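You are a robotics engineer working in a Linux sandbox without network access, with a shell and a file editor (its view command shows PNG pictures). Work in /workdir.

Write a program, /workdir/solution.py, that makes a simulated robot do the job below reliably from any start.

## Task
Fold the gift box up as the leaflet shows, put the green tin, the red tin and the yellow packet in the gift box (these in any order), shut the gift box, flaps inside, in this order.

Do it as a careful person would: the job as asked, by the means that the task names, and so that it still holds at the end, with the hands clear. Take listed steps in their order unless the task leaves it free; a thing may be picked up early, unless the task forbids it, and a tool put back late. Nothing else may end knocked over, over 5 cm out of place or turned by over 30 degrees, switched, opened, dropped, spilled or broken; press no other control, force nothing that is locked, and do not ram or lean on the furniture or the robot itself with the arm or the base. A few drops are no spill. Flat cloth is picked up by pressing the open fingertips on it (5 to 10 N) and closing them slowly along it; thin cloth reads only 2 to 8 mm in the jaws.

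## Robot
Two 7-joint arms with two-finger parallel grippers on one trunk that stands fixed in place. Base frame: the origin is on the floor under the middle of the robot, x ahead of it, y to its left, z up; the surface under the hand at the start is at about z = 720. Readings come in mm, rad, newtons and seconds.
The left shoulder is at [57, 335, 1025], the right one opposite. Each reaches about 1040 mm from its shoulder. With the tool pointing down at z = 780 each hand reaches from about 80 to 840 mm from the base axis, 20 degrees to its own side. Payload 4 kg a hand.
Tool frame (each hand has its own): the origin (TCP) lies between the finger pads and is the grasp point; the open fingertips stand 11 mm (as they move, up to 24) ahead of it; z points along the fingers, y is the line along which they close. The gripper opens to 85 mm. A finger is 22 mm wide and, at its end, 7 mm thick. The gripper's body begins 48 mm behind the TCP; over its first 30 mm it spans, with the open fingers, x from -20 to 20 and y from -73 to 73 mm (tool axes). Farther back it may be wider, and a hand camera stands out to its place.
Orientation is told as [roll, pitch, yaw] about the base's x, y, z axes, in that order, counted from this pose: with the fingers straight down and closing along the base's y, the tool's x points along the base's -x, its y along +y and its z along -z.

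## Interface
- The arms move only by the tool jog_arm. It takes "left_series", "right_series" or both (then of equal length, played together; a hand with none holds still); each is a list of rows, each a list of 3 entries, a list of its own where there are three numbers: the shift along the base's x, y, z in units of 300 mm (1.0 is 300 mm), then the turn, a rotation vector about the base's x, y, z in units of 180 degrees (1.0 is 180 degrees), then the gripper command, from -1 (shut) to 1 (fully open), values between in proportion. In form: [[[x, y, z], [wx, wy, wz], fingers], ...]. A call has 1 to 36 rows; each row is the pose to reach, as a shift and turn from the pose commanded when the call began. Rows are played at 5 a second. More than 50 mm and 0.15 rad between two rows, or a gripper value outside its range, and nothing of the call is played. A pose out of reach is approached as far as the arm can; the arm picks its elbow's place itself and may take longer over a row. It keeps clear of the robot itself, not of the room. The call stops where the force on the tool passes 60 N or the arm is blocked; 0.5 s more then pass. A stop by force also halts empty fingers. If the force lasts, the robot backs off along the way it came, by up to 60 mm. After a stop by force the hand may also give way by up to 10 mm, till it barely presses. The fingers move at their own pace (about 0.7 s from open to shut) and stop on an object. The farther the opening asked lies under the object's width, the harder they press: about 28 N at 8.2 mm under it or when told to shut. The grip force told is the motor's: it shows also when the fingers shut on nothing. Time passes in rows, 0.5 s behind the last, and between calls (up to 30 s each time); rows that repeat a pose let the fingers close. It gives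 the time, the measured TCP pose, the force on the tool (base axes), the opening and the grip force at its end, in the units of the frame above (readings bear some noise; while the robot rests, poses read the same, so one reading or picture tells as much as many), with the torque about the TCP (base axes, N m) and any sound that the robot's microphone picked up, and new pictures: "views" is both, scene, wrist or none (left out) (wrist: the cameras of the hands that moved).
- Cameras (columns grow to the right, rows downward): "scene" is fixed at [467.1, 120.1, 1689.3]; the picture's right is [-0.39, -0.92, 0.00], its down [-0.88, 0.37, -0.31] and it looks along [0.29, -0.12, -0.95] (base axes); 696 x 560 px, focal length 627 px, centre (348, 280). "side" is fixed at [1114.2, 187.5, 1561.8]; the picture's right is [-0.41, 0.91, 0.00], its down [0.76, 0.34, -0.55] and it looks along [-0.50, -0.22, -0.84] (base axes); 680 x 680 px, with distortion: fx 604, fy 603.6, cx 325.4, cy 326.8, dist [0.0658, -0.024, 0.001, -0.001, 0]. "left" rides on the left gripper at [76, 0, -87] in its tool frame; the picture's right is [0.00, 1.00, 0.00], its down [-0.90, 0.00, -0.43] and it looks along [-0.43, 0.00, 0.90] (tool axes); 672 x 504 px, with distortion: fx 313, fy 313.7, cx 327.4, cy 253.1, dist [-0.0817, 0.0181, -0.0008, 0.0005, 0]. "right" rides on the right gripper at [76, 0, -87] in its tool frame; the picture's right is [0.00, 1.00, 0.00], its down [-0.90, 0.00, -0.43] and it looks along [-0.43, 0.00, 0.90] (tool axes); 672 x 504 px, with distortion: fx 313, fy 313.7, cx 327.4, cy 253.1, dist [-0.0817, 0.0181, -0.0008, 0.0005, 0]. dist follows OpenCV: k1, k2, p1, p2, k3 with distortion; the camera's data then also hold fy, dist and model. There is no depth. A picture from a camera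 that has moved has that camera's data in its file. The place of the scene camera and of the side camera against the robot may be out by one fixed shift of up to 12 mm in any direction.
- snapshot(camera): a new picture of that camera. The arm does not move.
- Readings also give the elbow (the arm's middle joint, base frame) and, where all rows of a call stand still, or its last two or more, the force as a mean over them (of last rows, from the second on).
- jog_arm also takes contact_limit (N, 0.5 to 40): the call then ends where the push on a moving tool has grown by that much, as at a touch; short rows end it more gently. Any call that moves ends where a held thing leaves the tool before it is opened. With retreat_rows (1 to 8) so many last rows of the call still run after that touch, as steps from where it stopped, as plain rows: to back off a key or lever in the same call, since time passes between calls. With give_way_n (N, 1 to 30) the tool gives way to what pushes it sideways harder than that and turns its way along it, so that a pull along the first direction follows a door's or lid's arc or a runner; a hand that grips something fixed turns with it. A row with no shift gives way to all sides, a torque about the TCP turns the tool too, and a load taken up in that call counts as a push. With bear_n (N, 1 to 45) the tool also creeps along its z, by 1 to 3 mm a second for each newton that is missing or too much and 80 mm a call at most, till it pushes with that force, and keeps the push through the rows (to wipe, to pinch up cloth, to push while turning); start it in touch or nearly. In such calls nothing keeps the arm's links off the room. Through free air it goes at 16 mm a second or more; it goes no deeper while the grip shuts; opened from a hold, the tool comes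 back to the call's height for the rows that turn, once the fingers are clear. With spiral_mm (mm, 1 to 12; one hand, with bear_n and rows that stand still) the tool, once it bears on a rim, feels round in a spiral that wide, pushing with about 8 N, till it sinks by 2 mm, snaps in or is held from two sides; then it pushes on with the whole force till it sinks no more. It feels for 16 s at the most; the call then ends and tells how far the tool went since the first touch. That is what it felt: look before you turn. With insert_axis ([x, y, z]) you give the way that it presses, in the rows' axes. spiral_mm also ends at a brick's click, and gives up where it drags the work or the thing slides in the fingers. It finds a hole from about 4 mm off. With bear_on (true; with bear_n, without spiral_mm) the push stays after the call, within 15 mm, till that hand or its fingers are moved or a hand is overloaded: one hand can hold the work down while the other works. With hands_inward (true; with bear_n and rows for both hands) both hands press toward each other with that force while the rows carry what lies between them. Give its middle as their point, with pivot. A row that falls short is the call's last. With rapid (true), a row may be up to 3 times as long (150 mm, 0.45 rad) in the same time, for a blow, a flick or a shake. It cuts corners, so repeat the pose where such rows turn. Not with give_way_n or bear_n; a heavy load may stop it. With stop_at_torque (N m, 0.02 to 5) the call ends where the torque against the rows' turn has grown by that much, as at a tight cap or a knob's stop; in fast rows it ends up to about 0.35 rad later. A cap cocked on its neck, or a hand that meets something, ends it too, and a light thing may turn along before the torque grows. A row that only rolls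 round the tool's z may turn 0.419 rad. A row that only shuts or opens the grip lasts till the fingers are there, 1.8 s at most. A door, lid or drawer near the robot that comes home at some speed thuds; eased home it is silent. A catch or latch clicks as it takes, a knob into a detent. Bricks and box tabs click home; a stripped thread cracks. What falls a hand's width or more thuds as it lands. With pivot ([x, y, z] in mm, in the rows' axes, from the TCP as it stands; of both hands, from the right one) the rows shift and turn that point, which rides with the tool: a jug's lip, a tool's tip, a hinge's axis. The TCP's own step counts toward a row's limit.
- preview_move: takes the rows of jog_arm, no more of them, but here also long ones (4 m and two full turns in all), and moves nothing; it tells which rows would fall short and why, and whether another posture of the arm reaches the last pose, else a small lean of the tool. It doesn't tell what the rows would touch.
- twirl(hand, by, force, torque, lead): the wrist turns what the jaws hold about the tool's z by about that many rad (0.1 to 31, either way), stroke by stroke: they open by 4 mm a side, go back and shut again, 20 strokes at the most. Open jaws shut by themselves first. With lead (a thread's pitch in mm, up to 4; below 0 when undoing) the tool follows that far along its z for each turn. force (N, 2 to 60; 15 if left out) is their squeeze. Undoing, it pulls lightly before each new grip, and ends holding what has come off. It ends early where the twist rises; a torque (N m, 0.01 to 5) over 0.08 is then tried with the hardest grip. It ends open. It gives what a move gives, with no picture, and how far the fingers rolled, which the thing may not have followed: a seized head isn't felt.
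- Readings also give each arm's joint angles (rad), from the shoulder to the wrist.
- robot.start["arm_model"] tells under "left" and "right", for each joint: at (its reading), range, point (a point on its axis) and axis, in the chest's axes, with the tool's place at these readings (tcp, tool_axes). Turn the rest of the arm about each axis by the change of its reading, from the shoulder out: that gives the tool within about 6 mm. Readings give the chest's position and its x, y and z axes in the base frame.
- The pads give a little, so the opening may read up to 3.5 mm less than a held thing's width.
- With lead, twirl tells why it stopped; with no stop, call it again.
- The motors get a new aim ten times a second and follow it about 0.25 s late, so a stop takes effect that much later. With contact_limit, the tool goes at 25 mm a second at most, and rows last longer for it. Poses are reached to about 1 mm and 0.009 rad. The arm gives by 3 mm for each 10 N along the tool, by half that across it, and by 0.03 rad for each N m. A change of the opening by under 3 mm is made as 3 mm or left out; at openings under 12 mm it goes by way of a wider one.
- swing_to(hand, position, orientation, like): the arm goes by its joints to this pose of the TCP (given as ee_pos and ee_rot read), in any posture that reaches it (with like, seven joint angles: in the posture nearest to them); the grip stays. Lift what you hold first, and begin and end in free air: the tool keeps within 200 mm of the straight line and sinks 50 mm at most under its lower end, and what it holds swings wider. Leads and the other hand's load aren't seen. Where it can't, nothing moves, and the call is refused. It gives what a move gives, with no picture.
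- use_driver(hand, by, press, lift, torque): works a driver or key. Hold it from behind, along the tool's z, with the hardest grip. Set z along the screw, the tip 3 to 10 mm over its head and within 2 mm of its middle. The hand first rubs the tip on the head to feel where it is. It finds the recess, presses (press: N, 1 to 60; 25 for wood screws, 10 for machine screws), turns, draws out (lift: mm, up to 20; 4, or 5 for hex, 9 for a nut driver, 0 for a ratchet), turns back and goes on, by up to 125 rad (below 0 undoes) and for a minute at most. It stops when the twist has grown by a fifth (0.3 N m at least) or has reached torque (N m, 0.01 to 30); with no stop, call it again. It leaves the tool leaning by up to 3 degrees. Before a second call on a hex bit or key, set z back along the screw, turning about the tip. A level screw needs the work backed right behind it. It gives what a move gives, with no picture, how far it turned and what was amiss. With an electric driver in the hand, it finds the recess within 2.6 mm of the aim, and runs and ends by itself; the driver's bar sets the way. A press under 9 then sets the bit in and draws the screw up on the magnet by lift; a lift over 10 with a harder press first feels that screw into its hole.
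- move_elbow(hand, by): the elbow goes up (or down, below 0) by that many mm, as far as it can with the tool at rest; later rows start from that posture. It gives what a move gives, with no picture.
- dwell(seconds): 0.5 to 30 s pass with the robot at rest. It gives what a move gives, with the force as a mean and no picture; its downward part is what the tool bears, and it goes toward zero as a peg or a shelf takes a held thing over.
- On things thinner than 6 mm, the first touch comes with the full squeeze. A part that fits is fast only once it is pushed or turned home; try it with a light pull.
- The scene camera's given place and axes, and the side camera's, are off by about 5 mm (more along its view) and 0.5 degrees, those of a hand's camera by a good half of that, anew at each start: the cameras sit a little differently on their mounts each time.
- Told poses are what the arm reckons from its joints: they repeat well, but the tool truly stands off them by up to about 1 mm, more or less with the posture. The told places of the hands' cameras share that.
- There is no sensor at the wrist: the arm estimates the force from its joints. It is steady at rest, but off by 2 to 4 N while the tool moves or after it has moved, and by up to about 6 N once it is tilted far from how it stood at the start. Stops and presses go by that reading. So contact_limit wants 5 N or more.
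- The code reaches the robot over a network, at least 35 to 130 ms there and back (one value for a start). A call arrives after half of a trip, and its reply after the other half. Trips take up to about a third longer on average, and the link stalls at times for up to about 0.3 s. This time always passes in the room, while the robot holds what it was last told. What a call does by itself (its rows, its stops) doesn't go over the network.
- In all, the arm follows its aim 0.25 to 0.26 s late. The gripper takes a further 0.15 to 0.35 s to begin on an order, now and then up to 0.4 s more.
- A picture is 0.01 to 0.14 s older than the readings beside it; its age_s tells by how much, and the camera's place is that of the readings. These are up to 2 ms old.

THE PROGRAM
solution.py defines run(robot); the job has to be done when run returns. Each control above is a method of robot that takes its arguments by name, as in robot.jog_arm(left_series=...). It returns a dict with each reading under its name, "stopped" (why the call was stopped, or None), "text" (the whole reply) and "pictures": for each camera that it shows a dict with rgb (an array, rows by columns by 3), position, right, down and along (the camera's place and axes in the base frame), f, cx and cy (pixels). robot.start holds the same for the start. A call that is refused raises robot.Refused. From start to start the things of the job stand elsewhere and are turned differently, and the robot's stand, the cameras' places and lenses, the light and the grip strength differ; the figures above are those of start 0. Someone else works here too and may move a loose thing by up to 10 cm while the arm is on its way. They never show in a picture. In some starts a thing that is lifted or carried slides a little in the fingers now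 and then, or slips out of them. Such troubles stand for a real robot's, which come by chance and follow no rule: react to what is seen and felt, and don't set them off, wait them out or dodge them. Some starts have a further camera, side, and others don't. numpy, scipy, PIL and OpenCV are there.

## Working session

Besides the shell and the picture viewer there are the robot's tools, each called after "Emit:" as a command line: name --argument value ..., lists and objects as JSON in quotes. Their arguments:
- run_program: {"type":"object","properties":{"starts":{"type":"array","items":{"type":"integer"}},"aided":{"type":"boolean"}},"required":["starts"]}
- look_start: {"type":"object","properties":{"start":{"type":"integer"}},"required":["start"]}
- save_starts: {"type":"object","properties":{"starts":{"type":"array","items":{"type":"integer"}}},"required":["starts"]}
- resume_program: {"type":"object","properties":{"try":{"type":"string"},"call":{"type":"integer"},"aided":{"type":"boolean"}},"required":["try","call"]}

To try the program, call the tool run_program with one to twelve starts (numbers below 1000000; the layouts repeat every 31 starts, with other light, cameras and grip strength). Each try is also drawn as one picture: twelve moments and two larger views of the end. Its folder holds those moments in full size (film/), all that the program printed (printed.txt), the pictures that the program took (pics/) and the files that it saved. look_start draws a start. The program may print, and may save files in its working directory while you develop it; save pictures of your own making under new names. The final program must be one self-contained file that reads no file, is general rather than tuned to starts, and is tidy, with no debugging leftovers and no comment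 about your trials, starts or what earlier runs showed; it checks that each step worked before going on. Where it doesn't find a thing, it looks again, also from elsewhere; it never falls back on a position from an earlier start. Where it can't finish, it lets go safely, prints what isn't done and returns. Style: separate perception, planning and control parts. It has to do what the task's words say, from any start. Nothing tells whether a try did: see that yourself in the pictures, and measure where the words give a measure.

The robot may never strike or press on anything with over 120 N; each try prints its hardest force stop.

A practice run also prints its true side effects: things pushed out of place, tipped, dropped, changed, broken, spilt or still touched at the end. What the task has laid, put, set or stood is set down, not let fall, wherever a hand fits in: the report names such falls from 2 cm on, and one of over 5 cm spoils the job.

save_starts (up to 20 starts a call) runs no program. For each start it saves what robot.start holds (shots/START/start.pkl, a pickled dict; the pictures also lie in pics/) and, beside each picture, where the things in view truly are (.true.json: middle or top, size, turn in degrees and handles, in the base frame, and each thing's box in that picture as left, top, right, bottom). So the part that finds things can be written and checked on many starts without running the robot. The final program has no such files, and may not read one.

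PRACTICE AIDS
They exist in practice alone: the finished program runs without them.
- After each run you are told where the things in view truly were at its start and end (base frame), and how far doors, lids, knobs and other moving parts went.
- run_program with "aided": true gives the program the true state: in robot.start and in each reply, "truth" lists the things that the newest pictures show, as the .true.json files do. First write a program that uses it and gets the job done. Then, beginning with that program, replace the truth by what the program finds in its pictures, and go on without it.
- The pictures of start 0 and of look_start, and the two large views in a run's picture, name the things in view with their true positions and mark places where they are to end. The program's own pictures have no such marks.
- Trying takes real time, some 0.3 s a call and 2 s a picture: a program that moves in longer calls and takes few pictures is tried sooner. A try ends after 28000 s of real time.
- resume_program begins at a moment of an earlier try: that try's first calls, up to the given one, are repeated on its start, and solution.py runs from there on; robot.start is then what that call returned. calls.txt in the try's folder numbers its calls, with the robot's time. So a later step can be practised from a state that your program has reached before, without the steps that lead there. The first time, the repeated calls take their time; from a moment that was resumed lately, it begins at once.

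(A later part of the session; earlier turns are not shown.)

```bash
cd /workdir && cat solution.py && wc -l core.py
```

```text
import sys; sys.path.insert(0,'/workdir/dev')
from harness import *
def run(robot):
    spy=Spy(robot,155); hands=Hands(spy); f=Folder(hands,lambda: spy.box())
    f.report=lambda tag: spy.show(tag,hands)
    try:
        f.raise_front(); spy.show('raised')
        f.verbose=8
        f.kink_front(); spy.show('kinked')
        f.verbose=5
        f.roll_front(); spy.show('rolled')
        f.let_go(); spy.show('free')
    except Trouble as e: print('TROUBLE',e)
767 core.py
```

```bash
cd /workdir && sed -n 1,520p core.py
```

```text
"""Fold a mailer box from its flat blank, fill it and shut it."""
from itertools import product

import cv2
import numpy as np
from scipy.spatial.distance import cdist
from scipy.spatial.transform import Rotation

# ----------------------------------------------------------------------------
# Geometry (mm, degrees)
# ----------------------------------------------------------------------------
X, Y, UP = np.eye(3)
TABLE = 720.0
HALF = 1.5                              # half the card's thickness
TOOL_DOWN = np.diag([-1.0, 1.0, -1.0])
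HANDS = ("left", "right")


class Trouble(Exception):
    """A step that did not work."""


def vec(*values):
    return np.array(values, float)


def unit(v):
    return v / np.linalg.norm(v)


def sind(a):
    return np.sin(np.radians(a))


def cosd(a):
    return np.cos(np.radians(a))


def ramp(x, x0, x1):
    return float(np.clip((x - x0) / (x1 - x0), 0.0, 1.0))


def turn(axis, degrees):
    x, y, z = axis
    k = np.array([[0, -z, y], [z, 0, -x], [-y, x, 0]])
    return np.eye(3) + sind(degrees) * k + (1 - cosd(degrees)) * k @ k


def rotvec(matrix):
    return Rotation.from_matrix(matrix).as_rotvec()


def wrap(degrees):
    return (degrees + 180.0) % 360.0 - 180.0


class Panel:
    """A stiff piece of the blank, drawn flat: u across, v from the front wall to the lid."""

    def __init__(self, parent, hinge, out, outline):
        self.parent = parent
        self.hinge = vec(*hinge, 0)
        self.out = vec(*out, 0)
        self.outline = np.array([(u, v, 0) for u, v in outline], float)
        self.length = float(((self.outline - self.hinge) @ self.out).max())

    def mirrored(self, parent, su=1, sv=1):
        flip = vec(su, sv)
        return Panel(parent, self.hinge[:2] * flip, self.out[:2] * flip, self.outline[:, :2] * flip)


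def both_sides(half):
    return half + [(-u, v) for u, v in reversed(half)]


def make_panels():
    p = {
        "base": Panel(None, (0, 0), (0, 1), both_sides([(86.5, -76.5), (86.5, 76.5)])),
        "near side": Panel("base", (86.5, 0), (1, 0), [(86.5, -73.1), (139.8, -73.1), (139.8, 73.1), (86.5, 73.1)]),
        "near back ear": Panel("near side", (114, 73.1), (0, 1),
                               [(89.8, 73.1), (138, 73.1), (138, 112), (128, 132), (89.8, 132)]),
        "front": Panel("base", (0, -76.5), (0, -1), both_sides([(88, -76.5), (88, -129.7)])),
        "top": Panel("front", (0, -129.7), (0, -1), both_sides([(85, -129.7), (85, -136.3)])),
        "inner": Panel("top", (0, -136.3), (0, -1), both_sides(
            [(85, -136.3), (82.5, -186), (68, -186), (65, -189.2), (35, -189.2), (32, -186)])),
        "back": Panel("base", (0, 76.5), (0, 1), both_sides([(86.5, 76.5), (86.5, 129.5)])),
        "lid": Panel("back", (0, 129.5), (0, 1), both_sides([(82, 129.5), (82, 272.6)])),
        "flap": Panel("lid", (0, 272.6), (0, 1), both_sides([(78, 272.6), (66, 317)])),
        "near wing": Panel("lid", (82, 216), (1, 0),
                           [(82, 134.5), (100, 142), (112, 156), (126, 184), (126, 249), (82, 266)]),
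    }
    p["near front ear"] = p["near back ear"].mirrored("near side", sv=-1)
    for name in [n for n in p if n.startswith("near")]:
        p[name.replace("near", "far")] = p[name].mirrored(p[name].parent.replace("near", "far"), su=-1)
    return p


PANELS = make_panels()
FRONT_CHAIN = 109.5                     # the front wall with its top strip and the inner wall


class Box:
    """The box's place on the table and the angle of every crease."""

    def __init__(self, x, y, yaw, angles=None):
        self.x, self.y, self.yaw = float(x), float(y), float(yaw)
        self.angles = dict.fromkeys(PANELS, 0.0)
        self.angles.update(angles or {})

    def folded(self, angles):
        return Box(self.x, self.y, self.yaw, {**self.angles, **angles})

    def shifted(self, shift):
        return Box(self.x + shift[0], self.y + shift[1], self.yaw, self.angles)

    def frame(self, name):
        """Rotation and offset that take a panel's flat drawing to the base frame."""
        panel = PANELS[name]
        if panel.parent is None:
            return turn(UP, self.yaw), vec(self.x, self.y, TABLE + HALF)
        rot, off = self.frame(panel.parent)
        fold = turn(np.cross(panel.out, UP), self.angles[name])
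        return rot @ fold, off + rot @ (panel.hinge - fold @ panel.hinge)

    def point(self, name, u, v, height=0.0):
        rot, off = self.frame(name)
        return rot @ vec(u, v, height) + off

    def crease(self, name):
        """Middle of a panel's crease, the way from it to the free edge, and the inner face's normal."""
        rot, off = self.frame(name)
        return rot @ PANELS[name].hinge + off, rot @ PANELS[name].out, rot[:, 2]

    def way(self, u, v):
        return turn(UP, self.yaw) @ vec(u, v, 0)


# ----------------------------------------------------------------------------
# Planning: the gripper and the arms
# ----------------------------------------------------------------------------
TRAVEL = TABLE + 190
PAD = 11.0                              # half a finger's width
WRIST = 310.0                           # from the TCP back to the wrist's centre
UPPER_ARM, FOREARM = 421.0, 314.0
REACH = 705.0                           # from the shoulder to the wrist, with some bend left in the elbow
SHOULDER = {"left": vec(57, 335, 1025), "right": vec(57, -335, 1025)}


def other(hand):
    return HANDS[hand == "left"]


def tip_ahead(width):
    """How far the fingertips stand ahead of the TCP."""
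    return -32.85 + np.sqrt(3266 - (width / 2 - 5.8) ** 2)


def tool(camera_side, pitch=0.0):
    """Fingers down with the camera toward camera_side; pitch leans the hand that way."""
    side = unit(camera_side * vec(1, 1, 0))
    upright = np.column_stack([side, np.cross(-UP, side), -UP])
    return turn(np.cross(UP, side), pitch) @ upright


def pose(tip, rot, width, local=(0.0, 0.0)):
    """The hand's pose with a point of the fingertips' plane at tip."""
    return tip - rot @ vec(*local, tip_ahead(width)), rot, width


def raised(hand_pose, height):
    return hand_pose[0] + height * UP, *hand_pose[1:]


def stretch(hand, hand_pose):
    position, rot, _ = hand_pose
    return np.linalg.norm(position - WRIST * rot[:, 2] - SHOULDER[hand])


def above(hand, hand_pose):
    """The pose at travelling height over this one, drawn toward the shoulder if it is out of reach."""
    position, rot, width = hand_pose
    position = vec(*position[:2], TRAVEL)
    while stretch(hand, (position, rot, width)) > REACH:
        position = position + 5 * unit((SHOULDER[hand] - position) * vec(1, 1, 0))
    return position, rot, width


def leaned(hand, tips, rot, width):
    """rot, leaned toward the shoulder just enough to bring all tips within reach."""
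    axis = unit(np.cross(UP, SHOULDER[hand] - np.mean(tips, axis=0)))
    for lean in range(0, 46, 2):
        result = turn(axis, lean) @ rot
        if max(stretch(hand, pose(tip, result, width)) for tip in tips) < REACH:
            break
    return result


class Arm:
    """Kinematics of one arm, to choose its posture."""

    ELBOW_OUT = -0.7

    def __init__(self, start, hand):
        model, chest = start["arm_model"][hand], vec(*start["chest position"])
        self.zero = np.array(model["at"])
        self.limits = np.array(model["range"])
        self.points = np.array(model["point"]) + chest
        self.axes = np.array([unit(vec(*a)) for a in model["axis"]])
        self.tcp = vec(*model["tcp"]) + chest
        self.rot = Rotation.from_matrix(np.array(model["tool_axes"]).T).as_matrix()

    def forward(self, joints):
        rot, off, points, axes = np.eye(3), np.zeros(3), [], []
        for point, axis, angle in zip(self.points, self.axes, joints - self.zero):
            points.append(rot @ point + off)
            axes.append(rot @ axis)
            step = turn(axis, np.degrees(angle))
            off, rot = off + rot @ (point - step @ point), rot @ step
        return rot @ self.tcp + off, rot @ self.rot, np.array(points), np.array(axes)

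    def strain(self, joints):
        """Each joint's reading from -1 to 1 over its range."""
        return (joints - self.limits.mean(axis=1)) / np.ptp(self.limits, axis=1) * 2

    def solve(self, position, rot, joints, steps=40):
        for step in range(steps):
            tcp, now, points, axes = self.forward(joints)
            error = np.r_[(position - tcp) / 300, rotvec(rot @ now.T)]
            jacobian = np.vstack([np.cross(axes, tcp - points).T / 300, axes.T])
            inverse = jacobian.T @ np.linalg.inv(jacobian @ jacobian.T + 1e-3 * np.eye(6))
            ease = -0.5 * self.strain(joints) ** 21
            ease[2] += 0.5 * (self.ELBOW_OUT - joints[2])
            ease *= step < steps - 6
            move = inverse @ error + (np.eye(7) - inverse @ jacobian) @ ease
            move *= min(1.0, 0.4 / max(abs(move).max(), 1e-9))
            joints = np.clip(joints + move, self.limits[:, 0] + 0.02, self.limits[:, 1] - 0.02)
        return joints, 300 * np.linalg.norm(error)

    def posture(self, position, rot):
        """Elbow-up joint angles for a pose, with the most room left in the wrist's roll."""
        options = [self.solve(position, rot, vec(-0.1, 0.7, -0.6, 1.4, 0.3, 1.2, roll)) for roll in (-2, 0, 2)]
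        return min(options, key=lambda o: o[1] + abs(self.strain(o[0])[6]) + abs(o[0][2] - self.ELBOW_OUT))[0]


def balls(hand, hand_pose):
    """Centres and radii of balls that stand for a hand and its forearm; the first four are the fingers."""
    position, rot, width = hand_pose
    tip, gap = tip_ahead(width), width / 2
    paired = [(0, gap + 3, tip - 11, 12), (0, gap + 6, tip - 28, 13), (0, gap + 12, tip - 45, 18),
              (0, 42 + gap / 4, -62, 23), (78, 24, -100, 26)]
    local = np.array([(x, s * y, z, r) for x, y, z, r in paired for s in (1, -1)]
                     + [(0, 0, -75, 34), (-8, 0, -120, 50)] + [(0, 0, -z, 47) for z in (170, 215, 260, WRIST)])
    centres = local[:, :3] @ rot.T + position
    wrist, shoulder = centres[-1], SHOULDER[hand]
    span = min(np.linalg.norm(wrist - shoulder), UPPER_ARM + FOREARM - 1)
    ahead = unit(wrist - shoulder)
    run = (span ** 2 + UPPER_ARM ** 2 - FOREARM ** 2) / (2 * span)
    bend = turn(ahead, -33 * np.sign(shoulder[1])) @ unit(UP - ahead[2] * ahead)
    elbow = shoulder + run * ahead + np.sqrt(UPPER_ARM ** 2 - run ** 2) * bend
    return np.vstack([centres, np.linspace(wrist, elbow, 7)[1:]]), np.r_[local[:, 3], [47] * 6]


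def clearance(first, second):
    return (cdist(first[0], second[0]) - first[1][:, None] - second[1]).min()


def joined(sets):
    return np.vstack([s[0] for s in sets]), np.concatenate([s[1] for s in sets])


def card_balls(box):
    """Points of the panels that stand up from the table."""
    points = []
    for name, panel in PANELS.items():
        rot, off = box.frame(name)
        rim = np.linspace(panel.outline, np.roll(panel.outline, 1, axis=0), 12).reshape(-1, 3)
        points += [(rim.mean(axis=0) + k * (rim - rim.mean(axis=0))) @ rot.T + off for k in (0.5, 1)]
    points = np.vstack(points + [vec(0, 0, 3000)])
    points = points[points[:, 2] > TABLE + 6]
    return points, np.full(len(points), HALF)


def room_for(hand, touch, worker, card):
    """How well a holding hand keeps clear of the working hand, the raised card and the table."""
    centres, radii = body = balls(hand, touch)
    table = (centres[6:, 2] - radii[6:]).min() - TABLE
    return min(clearance(body, worker), 2 * clearance(body, card) + 15, 2 * table)


def holding_pose(hand, arm, spot, worker, card):
    """The best way to press on spot with shut fingers, as (room, pose)."""
    options = []
    for lean, toward, camera in product((10, 20, 30, 38, 45), range(0, 360, 20), range(0, 360, 30)):
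        rot = turn(turn(UP, toward) @ Y, lean) @ tool(turn(UP, camera) @ X)
        touch = pose(spot + (PAD * abs(rot[2, 0]) + 7 * abs(rot[2, 1])) * UP, rot, 0)
        if stretch(hand, touch) < REACH - 5:
            room = room_for(hand, touch, worker, card)
            options.append((min(room, 50) + 0.05 * room - 0.3 * lean, room, touch))
    for _, room, touch in sorted(options, key=lambda o: -o[0])[:40]:
        if abs(arm.strain(arm.posture(*touch[:2]))).max() < 0.9:
            return room, touch
    return -np.inf, None


def pushing_tip(origin, out, inward, length, rot, overlap):
    """Where the fingertips' middle is while they bear on a panel's outer face or on its edge."""
    side, ahead = rot[:, 0], rot[:, 2]
    if side @ out > 0:
        return origin + length * out - HALF * inward + PAD * side + overlap * ahead
    return origin + (length - overlap + 4 * (side @ out)) * out - (HALF + PAD * abs(side @ inward)) * inward


class Raising:
    """Poses that raise a panel's free edge from the table and bend the panel over its crease.

    An edge lifted by friction alone soon slips off. So one finger lifts it a little, then the
    other one, kept low, takes it over from below.
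    """

    WIDTH = 40.0
    PRELOAD = 7.0

    def __init__(self, box, name, angle, offset=0.0, pitch=20.0):
        self.box, self.name, self.angle, self.pitch = box, name, angle, pitch
        origin, self.out, _ = box.folded({name: 0}).crease(name)
        self.along = np.cross(UP, self.out)
        self.origin = origin + offset * self.along
        self.length = FRONT_CHAIN if name == "front" else PANELS[name].length

    def at_edge(self, inward, height, yaw=8.0, roll=0.0):
        rot = turn(UP, -yaw) @ turn(self.out, -roll) @ tool(self.out)
        side = self.WIDTH / 2 + 3
        corner = self.origin + (self.length - inward) * self.out - side * self.along
        return pose(vec(*corner[:2], TABLE + height), rot, self.WIDTH, (-PAD, side))

    def entry(self):
        return self.at_edge(-8, 8)

    def hand_over(self, inward):
        return ([self.at_edge(inward, -0.7)] + [self.at_edge(inward, roll, 8, roll) for roll in (2, 4, 6, 8, 10)]
                + [self.at_edge(inward, 10, yaw, 10) for yaw in (6, 4, 2, 0)])

    def first(self):
        return np.degrees(np.arcsin(9.0 / self.length))

    def shape(self, angle):
        return self.box.folded({self.name: angle})

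    def at(self, angle):
        part = ramp(angle, self.first(), self.first() + 30)
        rot = tool(self.out, self.pitch * part)
        way, normal = cosd(angle) * self.out + sind(angle) * UP, cosd(angle) * UP - sind(angle) * self.out
        length = self.length - self.PRELOAD * (1 - ramp(angle + self.pitch, 35, 65))
        tip = pushing_tip(self.origin, way, normal, length, rot, 4.5 + 9.5 * ramp(angle, self.first(), 70))
        return pose(tip, turn(self.out, -10 * (1 - part)) @ rot, self.WIDTH)

    def arc(self, start, end, step=5):
        return [self.at(a) for a in np.linspace(start, end, int(abs(end - start) / step) + 2)]

    def bend(self):
        return self.arc(self.first() + 4, self.angle)

    def release(self):
        back = self.arc(self.angle, self.angle / 2 - 2, 10)
        return back + [(back[-1][0] + 6 * self.out + 40 * UP, *back[-1][1:])]

    def outline(self):
        """The poses that bound the room which the hand needs."""
        return [self.entry(), self.at(90), self.at(self.angle), self.at(self.angle / 2)]

    def shapes(self):
        return [self.shape(a) for a in (90, self.angle)]


class Kinking:
    """Poses that pinch the inner wall and bend it by pushing the raised front wall back down."""

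    def __init__(self, box, camera, lean):
        self.box = box
        self.side = camera * box.way(1, 0)
        self.lean = camera * lean

    def shape(self, part):
        goal = {"front": 4.0, "top": 15.0, "inner": 88.0}
        return self.box.folded({n: self.box.angles[n] + part * (goal[n] - self.box.angles[n]) for n in goal})

    def at(self, part, width, depth=25.0):
        origin, way, _ = self.shape(part).crease("inner")
        rot = np.column_stack([self.side, np.cross(-way, self.side), -way])
        return pose(origin + depth * way, turn(rot[:, 1], -self.lean) @ rot, width)

    def entry(self):
        return self.at(0, 50, 75)

    def bend(self):
        return ([self.at(0, width) for width in (50, 35, 20, 8, 0, 0, 0, 0)]
                + [self.at(part, 0) for part in np.linspace(0, 1, 16)])

    def release(self):
        position, rot, _ = self.at(1, 0)
        eased = self.box.folded({"front": 25, "top": 5, "inner": 62}).crease("inner")
        position, rot = pose(eased[0] + 25 * eased[1], turn(self.box.way(1, 0), 15) @ rot, 0)[:2]
        return [(position, rot, width) for width in (0, 30, 60, 60, 60)] + [(position + 75 * UP, rot, 60)]

    def outline(self):
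        return [self.entry(), self.at(0, 50), self.at(1, 0), self.release()[-1]]

    def shapes(self):
        return [self.shape(1)]


class Tucking:
    """Poses that swing an ear into the box with one finger, then squeeze it toward its side wall."""

    def __init__(self, box, name, camera, angle=150.0):
        self.name, self.angle = name, angle
        self.side = PANELS[name].parent
        self.sag = 12 + 52 * cosd(box.angles[self.side])
        self.box = box.folded({self.side: 90, name: 0})
        origin, self.out, self.inward = self.box.crease(name)
        self.origin = vec(*origin[:2], TABLE + 25)
        self.rot = tool(camera * self.out)

    def at(self, angle, slack):
        """The inner finger on the ear, and the outer one slack off the side wall."""
        way = cosd(angle) * self.out + sind(angle) * self.inward
        behind = sind(angle) * self.out - cosd(angle) * self.inward
        finger = 43 * way + (HALF + PAD * abs(sind(angle)) + 6.5 * abs(cosd(angle))) * behind
        pad = finger - 6.5 * self.inward
        width = float(np.clip(pad @ self.inward + HALF + slack, 15, 80))
        return pose(self.origin + pad - width / 2 * self.inward, self.rot, width)

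    def entry(self):
        position, rot, width = self.at(0, 35)
        return position - self.sag * self.inward, rot, width

    def bend(self):
        return [self.at(a, np.interp(a, (115, 145), (35, 0))) for a in np.arange(0, self.angle + 1, 10)]

    def release(self):
        back = [self.at(a, np.interp(a, (70, 100), (15, 0))) for a in np.arange(self.angle, 59, -10)]
        return back + [raised(back[-1], 45)]

    def outline(self):
        return [self.entry()] + self.bend()[4::4] + self.release()[-1:]

    def shapes(self):
        return [self.box.folded({self.name: a}) for a in (45, 90, 135)]


class Rolling:
    """Poses that scoop the front wall up with one finger, then pinch the inner wall down against it."""

    def __init__(self, box, camera, lean):
        self.box = box
        self.side = camera * box.way(1, 0)
        self.lean = camera * lean

    def shape(self, front, roll):
        inner = min(roll, 80 + roll / 18)
        return self.box.folded({"front": front, "top": roll - inner, "inner": inner})

    def between(self, outer, inner, lean=0.0):
        """The pose with one fingertip at each of two points."""
        ahead = np.cross(unit(inner - outer), self.box.way(1, 0))
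        rot = np.column_stack([self.side, np.cross(ahead, self.side), ahead])
        return pose((inner + outer) / 2, turn(rot[:, 1], -lean) @ rot, np.linalg.norm(inner - outer))

    def on_front(self, front, height=33.0):
        return self.shape(front, 0).point("front", 0, -76.5 - height, -HALF)

    def scoop(self, front, width=84.0):
        outer = self.on_front(front)
        return self.between(outer, outer + width * (cosd(56) * self.box.way(0, 1) + sind(56) * UP))

    def pinch(self, roll):
        inner = self.shape(90, roll).point("inner", 0, -136.3 - 30, -HALF)
        outer = self.on_front(90, np.interp(roll, (70, 130), (33, 23)))
        return self.between(outer, inner, self.lean * ramp(roll, 90, 150))

    def first(self):
        return max(25.0, self.box.angles["front"] - 8)

    def entry(self):
        position, rot, width = self.scoop(self.first())
        return position - 55 * rot[:, 2], rot, width

    def bend(self):
        return ([self.scoop(front) for front in np.linspace(self.first(), 90, 8)]
                + [self.scoop(90, width) for width in (75, 65, 58, 58)] + [self.pinch(roll) for roll in range(70, 181, 5)])

    def release(self):
        position, rot, _ = self.pinch(180)
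        return [(position, rot, 30)] * 4 + [(position + 50 * UP, rot, 30)]

    def outline(self):
        return [self.entry(), self.scoop(90), self.pinch(130), self.pinch(180)]

    def shapes(self):
        return [self.shape(90, roll) for roll in (75, 135)]


def within_reach(hand, arm, poses):
    """Whether one posture of the arm serves for all the poses."""
    if max(stretch(hand, p) for p in poses) > REACH + 10:
        return False
    joints = arm.posture(*poses[0][:2])
    for position, rot, _ in poses:
        joints, miss = arm.solve(position, rot, joints)
        if miss > 1 or abs(arm.strain(joints)).max() > 0.98 or joints[2] > 0:
            return False
    return True


def share_work(arms, plans, spots, held=None):
    """Picks the plan, the hand for it and the other hand's hold that leave the most room.

    held is a hold that is already taken, as (hand, pose). It is kept if it leaves room enough.
    """
    best = (8.0, None)
```

```bash
cd /workdir && sed -n 520,1100p core.py; cat dev/harness.py
```

```text
    best = (8.0, None)
    for (rank, plan), hand in product(enumerate(plans), HANDS):
        work = plan.outline()
        work = [above(hand, work[0]), *work, above(hand, work[-1])]
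        if not within_reach(hand, arms[hand], work):
            continue
        worker, card = joined([balls(hand, p) for p in work]), joined([card_balls(box) for box in plan.shapes()])
        if held and held[0] != hand and room_for(*held, worker, card) > 30:
            print('kept', rank, hand)
            return rank, hand, held[1]
        for order, spot in enumerate(spots):
            if best[0] >= 47 - 2 * rank - 3 * order:
                break
            room, touch = holding_pose(other(hand), arms[other(hand)], spot, worker, card)
            score = min(room, 50) - 2 * rank - 3 * order
            if score > best[0]:
                best = (score, (rank, hand, touch))
    if best[1] is None:
        raise Trouble("no way to hold the box while folding it")
    print('share', round(best[0]), best[1][:2], np.round(best[1][2][0]), 'lean', np.degrees(np.arccos(-best[1][2][1][2, 2])).round())
    return best[1]


# ----------------------------------------------------------------------------
# Control
# ----------------------------------------------------------------------------
class Hands:
    """Moves the two hands through poses given as (position, rotation, opening)."""

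    PARKED = {"left": vec(380, 360, 980), "right": vec(380, -560, 980)}

    def __init__(self, robot):
        self.robot = robot
        self.reading = robot.start
        self.arms = {hand: Arm(robot.start, hand) for hand in HANDS}
        self.aim = {hand: (*self.measured(hand), round(self.opening(hand))) for hand in HANDS}
        self.clicks = 0

    def measured(self, hand):
        rot = Rotation.from_euler("xyz", self.reading[hand + "_ee_rot"]).as_matrix() @ TOOL_DOWN
        return vec(*self.reading[hand + "_ee_pos"]), rot

    def force(self, hand):
        return vec(*self.reading[hand + "_contact_force"])

    def opening(self, hand):
        return self.reading[hand + "_width"]

    def note(self, reading):
        self.reading = reading
        self.clicks += reading["text"].count("click")

    def rows(self, hand, poses, step, spin):
        position, rot, _ = self.aim[hand]
        rows = []
        for goal, goal_rot, width in poses:
            twist = rotvec(goal_rot @ rot.T)
            count = int(np.ceil(max(np.linalg.norm(goal - position) / step, np.linalg.norm(twist) / spin, 1)))
            for part in np.arange(1, count + 1) / count:
                rows.append((position + part * (goal - position),
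                             Rotation.from_rotvec(part * twist).as_matrix() @ rot, width))
            position, rot = goal, goal_rot
        return rows

    def move(self, paths, step=40.0, spin=0.13, may_stop=False, **options):
        """Plays one path a hand. Returns whether they were played to their end."""
        rows = {hand: self.rows(hand, poses, step, spin) for hand, poses in paths.items()}
        total = max(map(len, rows.values()))
        rows = {hand: r + r[-1:] * (total - len(r)) for hand, r in rows.items()}
        size = min(36, int(3.0 / spin))
        for first in range(0, total, size):
            series = {}
            for hand, part in rows.items():
                position, rot, _ = self.aim[hand]
                series[hand + "_series"] = [
                    [((p - position) / 300).tolist(), (rotvec(r @ rot.T) / np.pi).tolist(),
                     float(np.clip(w / 42.5 - 1, -1, 1))] for p, r, w in part[first:first + size]]
                self.aim[hand] = part[first:first + size][-1]
            self.note(self.robot.jog_arm(**series, **options))
            short = [line for line in self.reading["text"].splitlines() if "short by" in line]
            if self.reading["stopped"] or short:
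                for hand in rows:
                    self.aim[hand] = (*self.measured(hand), self.aim[hand][2])
                if may_stop and not short:
                    return False
                raise Trouble(self.reading["stopped"] or short[0])
        return True

    def shifted(self, hand, shift, width=None):
        position, rot, now = self.aim[hand]
        return position + shift, rot, now if width is None else width

    def grip(self, hand, width):
        self.move({hand: [self.shifted(hand, 0, width)] * 4})

    def wait(self, seconds):
        self.note(self.robot.dwell(seconds=seconds))

    def rise(self, hand):
        if self.aim[hand][0][2] < TRAVEL - 1:
            self.move({hand: [above(hand, self.aim[hand])]})

    def swing(self, hand, position, rot):
        """Goes through free air to a pose, into a posture that suits it."""
        arm = self.arms[hand]
        joints = arm.posture(position, rot)
        if abs(joints - vec(*self.reading[hand + "_joint angles"])).max() < 0.5:
            self.move({hand: [(position, rot, self.aim[hand][2])]})
            return
        orientation = Rotation.from_matrix(rot @ TOOL_DOWN).as_euler("xyz")
        try:
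            self.note(self.robot.swing_to(hand=hand, position=position.tolist(),
                                          orientation=orientation.tolist(), like=joints.tolist()))
        except self.robot.Refused as refusal:
            raise Trouble(str(refusal))
        if self.reading["stopped"]:
            self.aim[hand] = (*self.measured(hand), self.aim[hand][2])
            raise Trouble(self.reading["stopped"])
        self.aim[hand] = (position, rot, self.aim[hand][2])

    def hover(self, hand, goal):
        """Rises, travels and stops above a pose."""
        position, rot, width = above(hand, goal)
        self.rise(hand)
        self.swing(hand, position, rot)
        self.aim[hand] = (position, rot, width)

    def park(self, hand):
        self.rise(hand)
        self.move({hand: [(self.PARKED[hand], *self.aim[hand][1:])]})


class Folder:
    """The hand movements that fold the box."""

    def __init__(self, hands, look):
        self.hands = hands
        self.look = look
        self.held = None

    def hold(self, hand, touch):
        """Presses the card straight down with shut fingers."""
        hands = self.hands
        hands.hover(hand, touch)
        self.held = (hand, touch)
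        hands.move({hand: [raised(touch, 70), raised(touch, 8)]})
        rest = hands.force(hand)
        hands.move({hand: [raised(touch, -15)]}, step=6)
        for _ in range(3):
            missing = 34 * UP - (hands.force(hand) - rest)
            if np.linalg.norm(missing) < 5:
                break
            position = hands.measured(hand)[0]
            give = position - hands.aim[hand][0] + np.clip(0.6 * missing, -10, 10)
            give *= min(1.0, 29 / np.linalg.norm(give))
            hands.move({hand: [(position - give, *touch[1:])]}, step=6)

    def let_go(self):
        if not self.held:
            return
        hand, self.held = self.held[0], None
        now = (*self.hands.measured(hand), self.hands.aim[hand][2])
        self.hands.move({hand: [raised(now, 2), raised(now, 12), raised(now, 70)]})
        self.hands.rise(hand)

    def pick_edge(self, hand, plan):
        """Brings a finger to bear on a flat edge. Returns the poses that take it up."""
        hands = self.hands
        hands.move({hand: [plan.at_edge(-8, -0.7)]}, step=4)
        rest = hands.force(hand)
        hands.move({hand: [plan.at_edge(7, -0.7)]}, step=4)
        push = (hands.force(hand) - rest) @ plan.out
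        print('push', push.round(1))
        inward = 7 + np.clip(0.5 * (12 - push), -2, 6)
        shift = (plan.PRELOAD - inward) * plan.out
        return plan.hand_over(inward) + [(p + shift, *rest) for p, *rest in plan.bend()]

    def fold(self, plans, spots, seconds=12, keep=False):
        """One hand holds the box at one of the spots while the other carries out one of the plans."""
        hands = self.hands
        box = self.look()
        rank, hand, touch = share_work(hands.arms, plans(box), [box.point(*spot, HALF) for spot in spots],
                                       self.held if keep else None)
        if not self.held or touch is not self.held[1]:
            self.let_go()
            hands.park(hand)
            self.hold(other(hand), touch)
        hands.hover(hand, plans(box)[rank].entry())
        plan = plans(self.look())[rank]
        hands.move({hand: [raised(plan.entry(), 70), plan.entry()]})
        path = self.pick_edge(hand, plan) if isinstance(plan, Raising) else plan.bend()
        if self.verbose:
            for k in range(0, len(path), self.verbose):
                hands.move({hand: path[k:k + self.verbose]}, spin=0.08)
                self.report(k)
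        else:
            hands.move({hand: path}, spin=0.08)
        hands.wait(seconds)
        self.report('bent')
        hands.move({hand: plan.release()})
        hands.rise(hand)

    verbose = 0

    def fold_side(self, name):
        sign = 1 if name.startswith("near") else -1
        self.fold(lambda box: [Raising(box, name, 135, offset, pitch) for pitch in (20, 5, -5) for offset in (0, -40, 40)],
                  [("base", -15 * sign, v) for v in (0, -40, 40)])

    def fold_ear(self, name):
        u = -30 if name.startswith("near") else 30
        spots = [("base", u, 0), ("base", u, -40)] if "back" in name else [("base", u, 30), ("base", u, -10), ("base", 1.6 * u, -40)]
        self.fold(lambda box: [Tucking(box, name, camera) for camera in (1, -1)], spots, 10, True)

    def raise_front(self):
        self.fold(lambda box: [Raising(box, "front", 88, 0, pitch) for pitch in (20, 30)], [("base", 0, 35)], 6)

    def kink_front(self):
        self.fold(lambda box: [Kinking(box, camera, lean) for lean in (0, 15, 30) for camera in (1, -1)], [("base", 0, 35)], 8, True)

    def roll_front(self):
        self.fold(lambda box: [Rolling(box, camera, lean) for lean in (0, 15, 30) for camera in (1, -1)], [("base", 0, 35)], 1, True)

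    def slide(self, hand, name, goal, camera):
        """Pinches a standing wall and slides the box to goal."""
        hands = self.hands

        def pinch(box, width):
            origin, up, normal = box.crease(name)
            side = np.cross(normal, up) * np.sign(np.cross(normal, up) @ camera)
            return pose(origin + 26 * up, np.column_stack([side, np.cross(-up, side), -up]), width)

        self.let_go()
        hands.park(other(hand))
        hands.hover(hand, pinch(self.look(), 50))
        box = self.look()
        hands.move({hand: [raised(pinch(box, 50), 60), pinch(box, 50)]})
        hands.move({hand: [pinch(box, w) for w in (35, 20, 8, 0, 0, 0, 0)]})
        self.report('pinched')
        swing = wrap(goal.yaw - box.yaw)
        stages = [Box(box.x + k * (goal.x - box.x), box.y + (k if goal.y > box.y else min(1, 2 * k)) * (goal.y - box.y),
                      box.yaw + k * swing, box.angles) for k in np.linspace(0, 1, 11)]
        hands.move({hand: [pinch(stage, 0) for stage in stages]}, step=20)
        hands.move({hand: [pinch(stages[-1], w) for w in (0, 20, 30, 30, 30)] + [raised(pinch(stages[-1], 30), 60)]})
        hands.rise(hand)

    def report(self, tag):
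        pass
import sys; sys.path.insert(0,'/workdir')
import numpy as np, core
from core import *
NAMES={'right side':'near side','left side':'far side','right back ear':'near back ear','left back ear':'far back ear','right front ear':'near front ear','left front ear':'far front ear','front wall':'front','wall top':'top','inner wall':'inner','back wall':'back','lid':'lid','lid flap':'flap','right lid wing':'near wing','left lid wing':'far wing'}
SH={v:''.join(w[0] for w in v.split()).upper() if ' ' in v else v for v in NAMES.values()}
class Spy:
    """counts calls and collects truth"""
    def __init__(s,robot,n0=0):
        s._r=robot; s.start=robot.start; s.Refused=robot.Refused; s.n=n0; s.truth={}; s.fresh=set(); s.take(robot.start)
    def take(s,r):
        if r.get('truth'):
            for x in r['truth']: s.truth[x['name']]=x; s.fresh.add(x['name'])
    def __getattr__(s,k):
        f=getattr(s._r,k)
        def g(**a):
            s.n+=1; r=f(**a); s.take(r)
            for l in r['text'].split('\n'):
                if 'sound' in l or 'click' in l or 'thud' in l: print(f'[{s.n}]',l[:100])
            if r.get('stopped'): print(f'[{s.n}] STOP',r['stopped'][:110])
            return r
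        return g
    def box(s,snap=True,cams=('scene','side')):
        if snap:
            s.fresh=set()
            for c in cams:
                if c!='side' or s.side: s.snapshot(camera=c)
        b=s.truth['gift box']
        return Box(b['centre'][0],b['centre'][1],b['yaw'],{v:s.truth['gift box '+k]['now'] for k,v in NAMES.items() if 'gift box '+k in s.truth})
    side=True
    def show(s,tag,hands=None,snap=True,cams=('scene','side')):
        b=s.box(snap,cams); f=lambda v:','.join(f'{x:.0f}' for x in v)
        print(f"[{s.n}] {tag}:",f"{b.x:.0f},{b.y:.0f},{b.yaw:.0f} t"+str(s.truth["gift box"]["tilt"]),' '.join(f"{SH[v]}={b.angles[v]:.0f}{'' if 'gift box '+k in s.fresh else '?'}" for k,v in NAMES.items() if abs(b.angles[v])>1),
              *([f"| {h[0]} F={f(hands.force(h))} e={f(hands.measured(h)[0]-hands.aim[h][0])}" for h in HANDS] if hands else []))
        return b
```

Emit:
resume_program --try "019_start22" --call 155 --aided true

```text
start 22: the program ran to its end; ended at 461 s after 90 calls; force stops 0; side effects: none; picture: runs/022_start22/film.png
truly, at the start (base frame, mm): gift box middle [664.0, -268.0, 721.0], turned 163.0 degrees; green tin middle [795.0, 42.0, 735.0], turned -88.0 degrees; gift box inside top [664.0, -270.0, 723.0], turned 163.0 degrees; red tin middle [700.0, 38.0, 735.0], turned -88.0 degrees; yellow packet middle [600.0, 35.0, 735.0], turned -88.0 degrees; gift box right back ear middle [526.0, -333.0, 721.0], turned to 0.0 degrees (shut 90.0, open 0.0); gift box right side middle [556.0, -235.0, 721.0], turned to -0.0 degrees (shut 90.0, open 0.0); gift box right lid wing middle [507.0, -434.0, 721.0], turned to 0.0 degrees (shut 90.0, open 0.0); narrow parts board middle [695.0, 38.0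, 723.0], turned -88.0 degrees; gift box back wall middle [634.0, -367.0, 721.0], turned to -0.0 degrees (shut 90.0, open 0.0); gift box right front ear middle [586.0, -137.0, 721.0], turned to -0.0 degrees (shut 90.0, open 0.0); gift box lid middle [606.0, -461.0, 721.0], turned to 0.0 degrees (shut 90.0, open 0.0); gift box front wall middle [694.0, -169.0, 721.0], turned to -0.0 degrees (shut 90.0, open 0.0); gift box wall top middle [703.0, -141.0, 721.0], turned to -0.0 degrees (shut 90.0, open 0.0); gift box lid flap middle [579.0, -550.0, 721.0], turned to 0.0 degrees (shut 90.0, open 0.0); gift box left back ear middle [743.0, -399.0, 721.0], turned to 0.0 degrees (shut 90.0, open 0.0)
truly, at the end (base frame, mm): gift box middle [588.0, -262.0, 721.0], turned 179.0 degrees; green tin middle [795.0, 42.0, 735.0], turned -88.0 degrees; gift box inside top [588.0, -264.0, 723.0], turned 179.0 degrees; red tin middle [700.0, 38.0, 735.0], turned -88.0 degrees; yellow packet middle [600.0, 35.0, 735.0], turned -88.0 degrees; gift box inner wall middle [590.0, -147.0, 768.0], turned to 28.7 degrees (shut 90.0, open 0.0); gift box right front ear middle [526.0, -191.0, 754.0], turned to 96.1 degrees (shut 90.0, open 0.0); gift box left back ear middle [650.0, -334.0, 753.0], turned to 94.9 degrees (shut 90.0, open 0.0); gift box left front ear middle [653.0, -193.0, 753.0], turned to 94.3 degrees (shut 90.0, open 0.0); gift box right back ear middle [523.0, -332.0, 754.0], turned to 94.8 degrees (shut 90.0, open 0.0); gift box wall top middle [591.0, -135.0, 742.0], turned to 69.9 degrees (shut 90.0, open 0.0); gift box front wall middle [590.0, -161.0, 730.0], turned to 18.6 degrees (shut 90.0, open 0.0); gift box left side middle [680.0, -264.0, 748.0], turned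 to 78.4 degrees (shut 90.0, open 0.0); gift box right side middle [496.0, -260.0, 748.0], turned to 78.0 degrees (shut 90.0, open 0.0); gift box back wall middle [586.0, -366.0, 722.0], turned to 0.0 degrees (shut 90.0, open 0.0); gift box lid middle [584.0, -464.0, 722.0], turned to -0.0 degrees (shut 90.0, open 0.0)
truly, parts that move: gift box right back ear turns from 90 (shut) to 0 (open) degrees: 0 at the start, 0 to 94.9 on the way, 94.8 at the end; gift box right side turns from 90 (shut) to 0 (open) degrees: -0 at the start, -0 to 79.3 on the way, 78 at the end; gift box right lid wing turns from 90 (shut) to 0 (open) degrees: 0 at the start, 0 to 0 on the way, 0 at the end; gift box back wall turns from 90 (shut) to 0 (open) degrees: -0 at the start, -0.1 to 0.2 on the way, 0 at the end; gift box right front ear turns from 90 (shut) to 0 (open) degrees: -0 at the start, -0 to 99.8 on the way, 96.1 at the end; gift box lid turns from 90 (shut) to 0 (open) degrees: 0 at the start, -0.2 to 0.1 on the way, -0 at the end; gift box front wall turns from 90 (shut) to 0 (open) degrees: -0 at the start, -0 to 62.1 on the way, 18.6 at the end; gift box wall top turns from 90 (shut) to 0 (open) degrees: -0 at the start, -0 to 119 on the way, 69.9 at the end
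share 50 (0, 'left') [ 592. -295.  749.] lean 10.0
push 9.7
[173] bent: 588,-261,179 t0 NS=79 FS=80 NBE=95 FBE=95 NFE=96 FFE=94 front=62 top=41 inner=12 | l F=1,2,2 e=0,0,0 | r F=-1,-0,32 e=7,1,20
[177] raised: 588,-261,179 t0 NS=79 FS=80 NBE=95 FBE=95 NFE=96 FFE=94 front=33 top=20 inner=3
kept 4 left
[186] 0: 588,-261,179 t0 NS=79 FS=80 NBE=95 FBE=95 NFE=96 FFE=94 front=33 top=21 inner=2 | l F=1,3,1 e=-0,1,-0 | r F=-1,-0,31 e=8,1,20
[189] 8: 588,-261,179 t0 NS=79 FS=80 NBE=95 FBE=95 NFE=96 FFE=94 front=19 top=44 inner=16 | l F=3,0,3 e=-0,-1,2 | r F=-1,-0,32 e=8,1,20
[192] 16: 588,-261,179 t0 NS=79 FS=80 NBE=95 FBE=95 NFE=96 FFE=94 front=2 top=53 inner=51 | l F=3,-3,4 e=-1,-1,2 | r F=-1,-0,32 e=8,1,20
[195] bent: 588,-261,179 t0 NS=79 FS=80 NBE=95 FBE=95 NFE=96 FFE=94 front=2 top=52 inner=53 | l F=1,-2,2 e=-1,-1,2 | r F=-1,-0,32 e=7,1,20
[199] kinked: 588,-261,179 t0 NS=79 FS=80 NBE=95 FBE=95 NFE=96 FFE=94 front=19 top=28 inner=29
share 32 (3, 'left') [ 591. -303.  749.] lean 20.0
[216] 0: 589,-262,179 t0 NS=79 FS=80 NBE=95 FBE=95 NFE=96 FFE=94 front=17 top=102 inner=42 | l F=2,4,2 e=0,1,2 | r F=1,1,34 e=7,1,21
[219] 5: 589,-262,179 t0 NS=79 FS=79 NBE=95 FBE=95 NFE=96 FFE=94 front=14 top=105 inner=45 | l F=2,2,1 e=0,0,1 | r F=2,2,34 e=7,1,21
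[222] 10: 589,-262,179 t0 NS=79 FS=79 NBE=95 FBE=95 NFE=96 FFE=94 front=12 top=106 inner=46 | l F=1,2,0 e=-0,1,1 | r F=2,2,34 e=7,1,21
[225] 15: 589,-262,179 t0 NS=79 FS=79 NBE=95 FBE=95 NFE=96 FFE=96 front=12 top=111 inner=46 | l F=2,1,1 e=-0,0,0 | r F=2,2,34 e=7,1,21
[228] 20: 589,-262,179 t0 NS=79 FS=79 NBE=95 FBE=95 NFE=98 FFE=98 front=10 top=117 inner=46 | l F=1,1,3 e=-0,0,1 | r F=2,2,34 e=7,1,21
[231] 25: 589,-262,179 t0 NS=79 FS=79 NBE=95 FBE=95 NFE=98 FFE=98 front=10 top=118 inner=46 | l F=1,1,3 e=-1,-0,1 | r F=2,1,34 e=7,1,21
[234] 30: 589,-262,179 t0 NS=78 FS=78 NBE=95 FBE=95 NFE=100 FFE=100 front=12 top=119 inner=45 | l F=1,1,3 e=-0,1,0 | r F=1,2,34 e=7,1,21
[237] bent: 589,-262,179 t0 NS=78 FS=78 NBE=95 FBE=95 NFE=100 FFE=100 front=12 top=119 inner=44 | l F=2,1,3 e=-0,1,1 | r F=1,2,34 e=7,1,21
[241] rolled: 589,-262,179 t0 NS=78 FS=78 NBE=95 FBE=95 NFE=96 FFE=94 front=19 top=70 inner=29
[245] free: 588,-262,179 t0 NS=78 FS=78 NBE=95 FBE=95 NFE=96 FFE=94 front=19 top=70 inner=29
```

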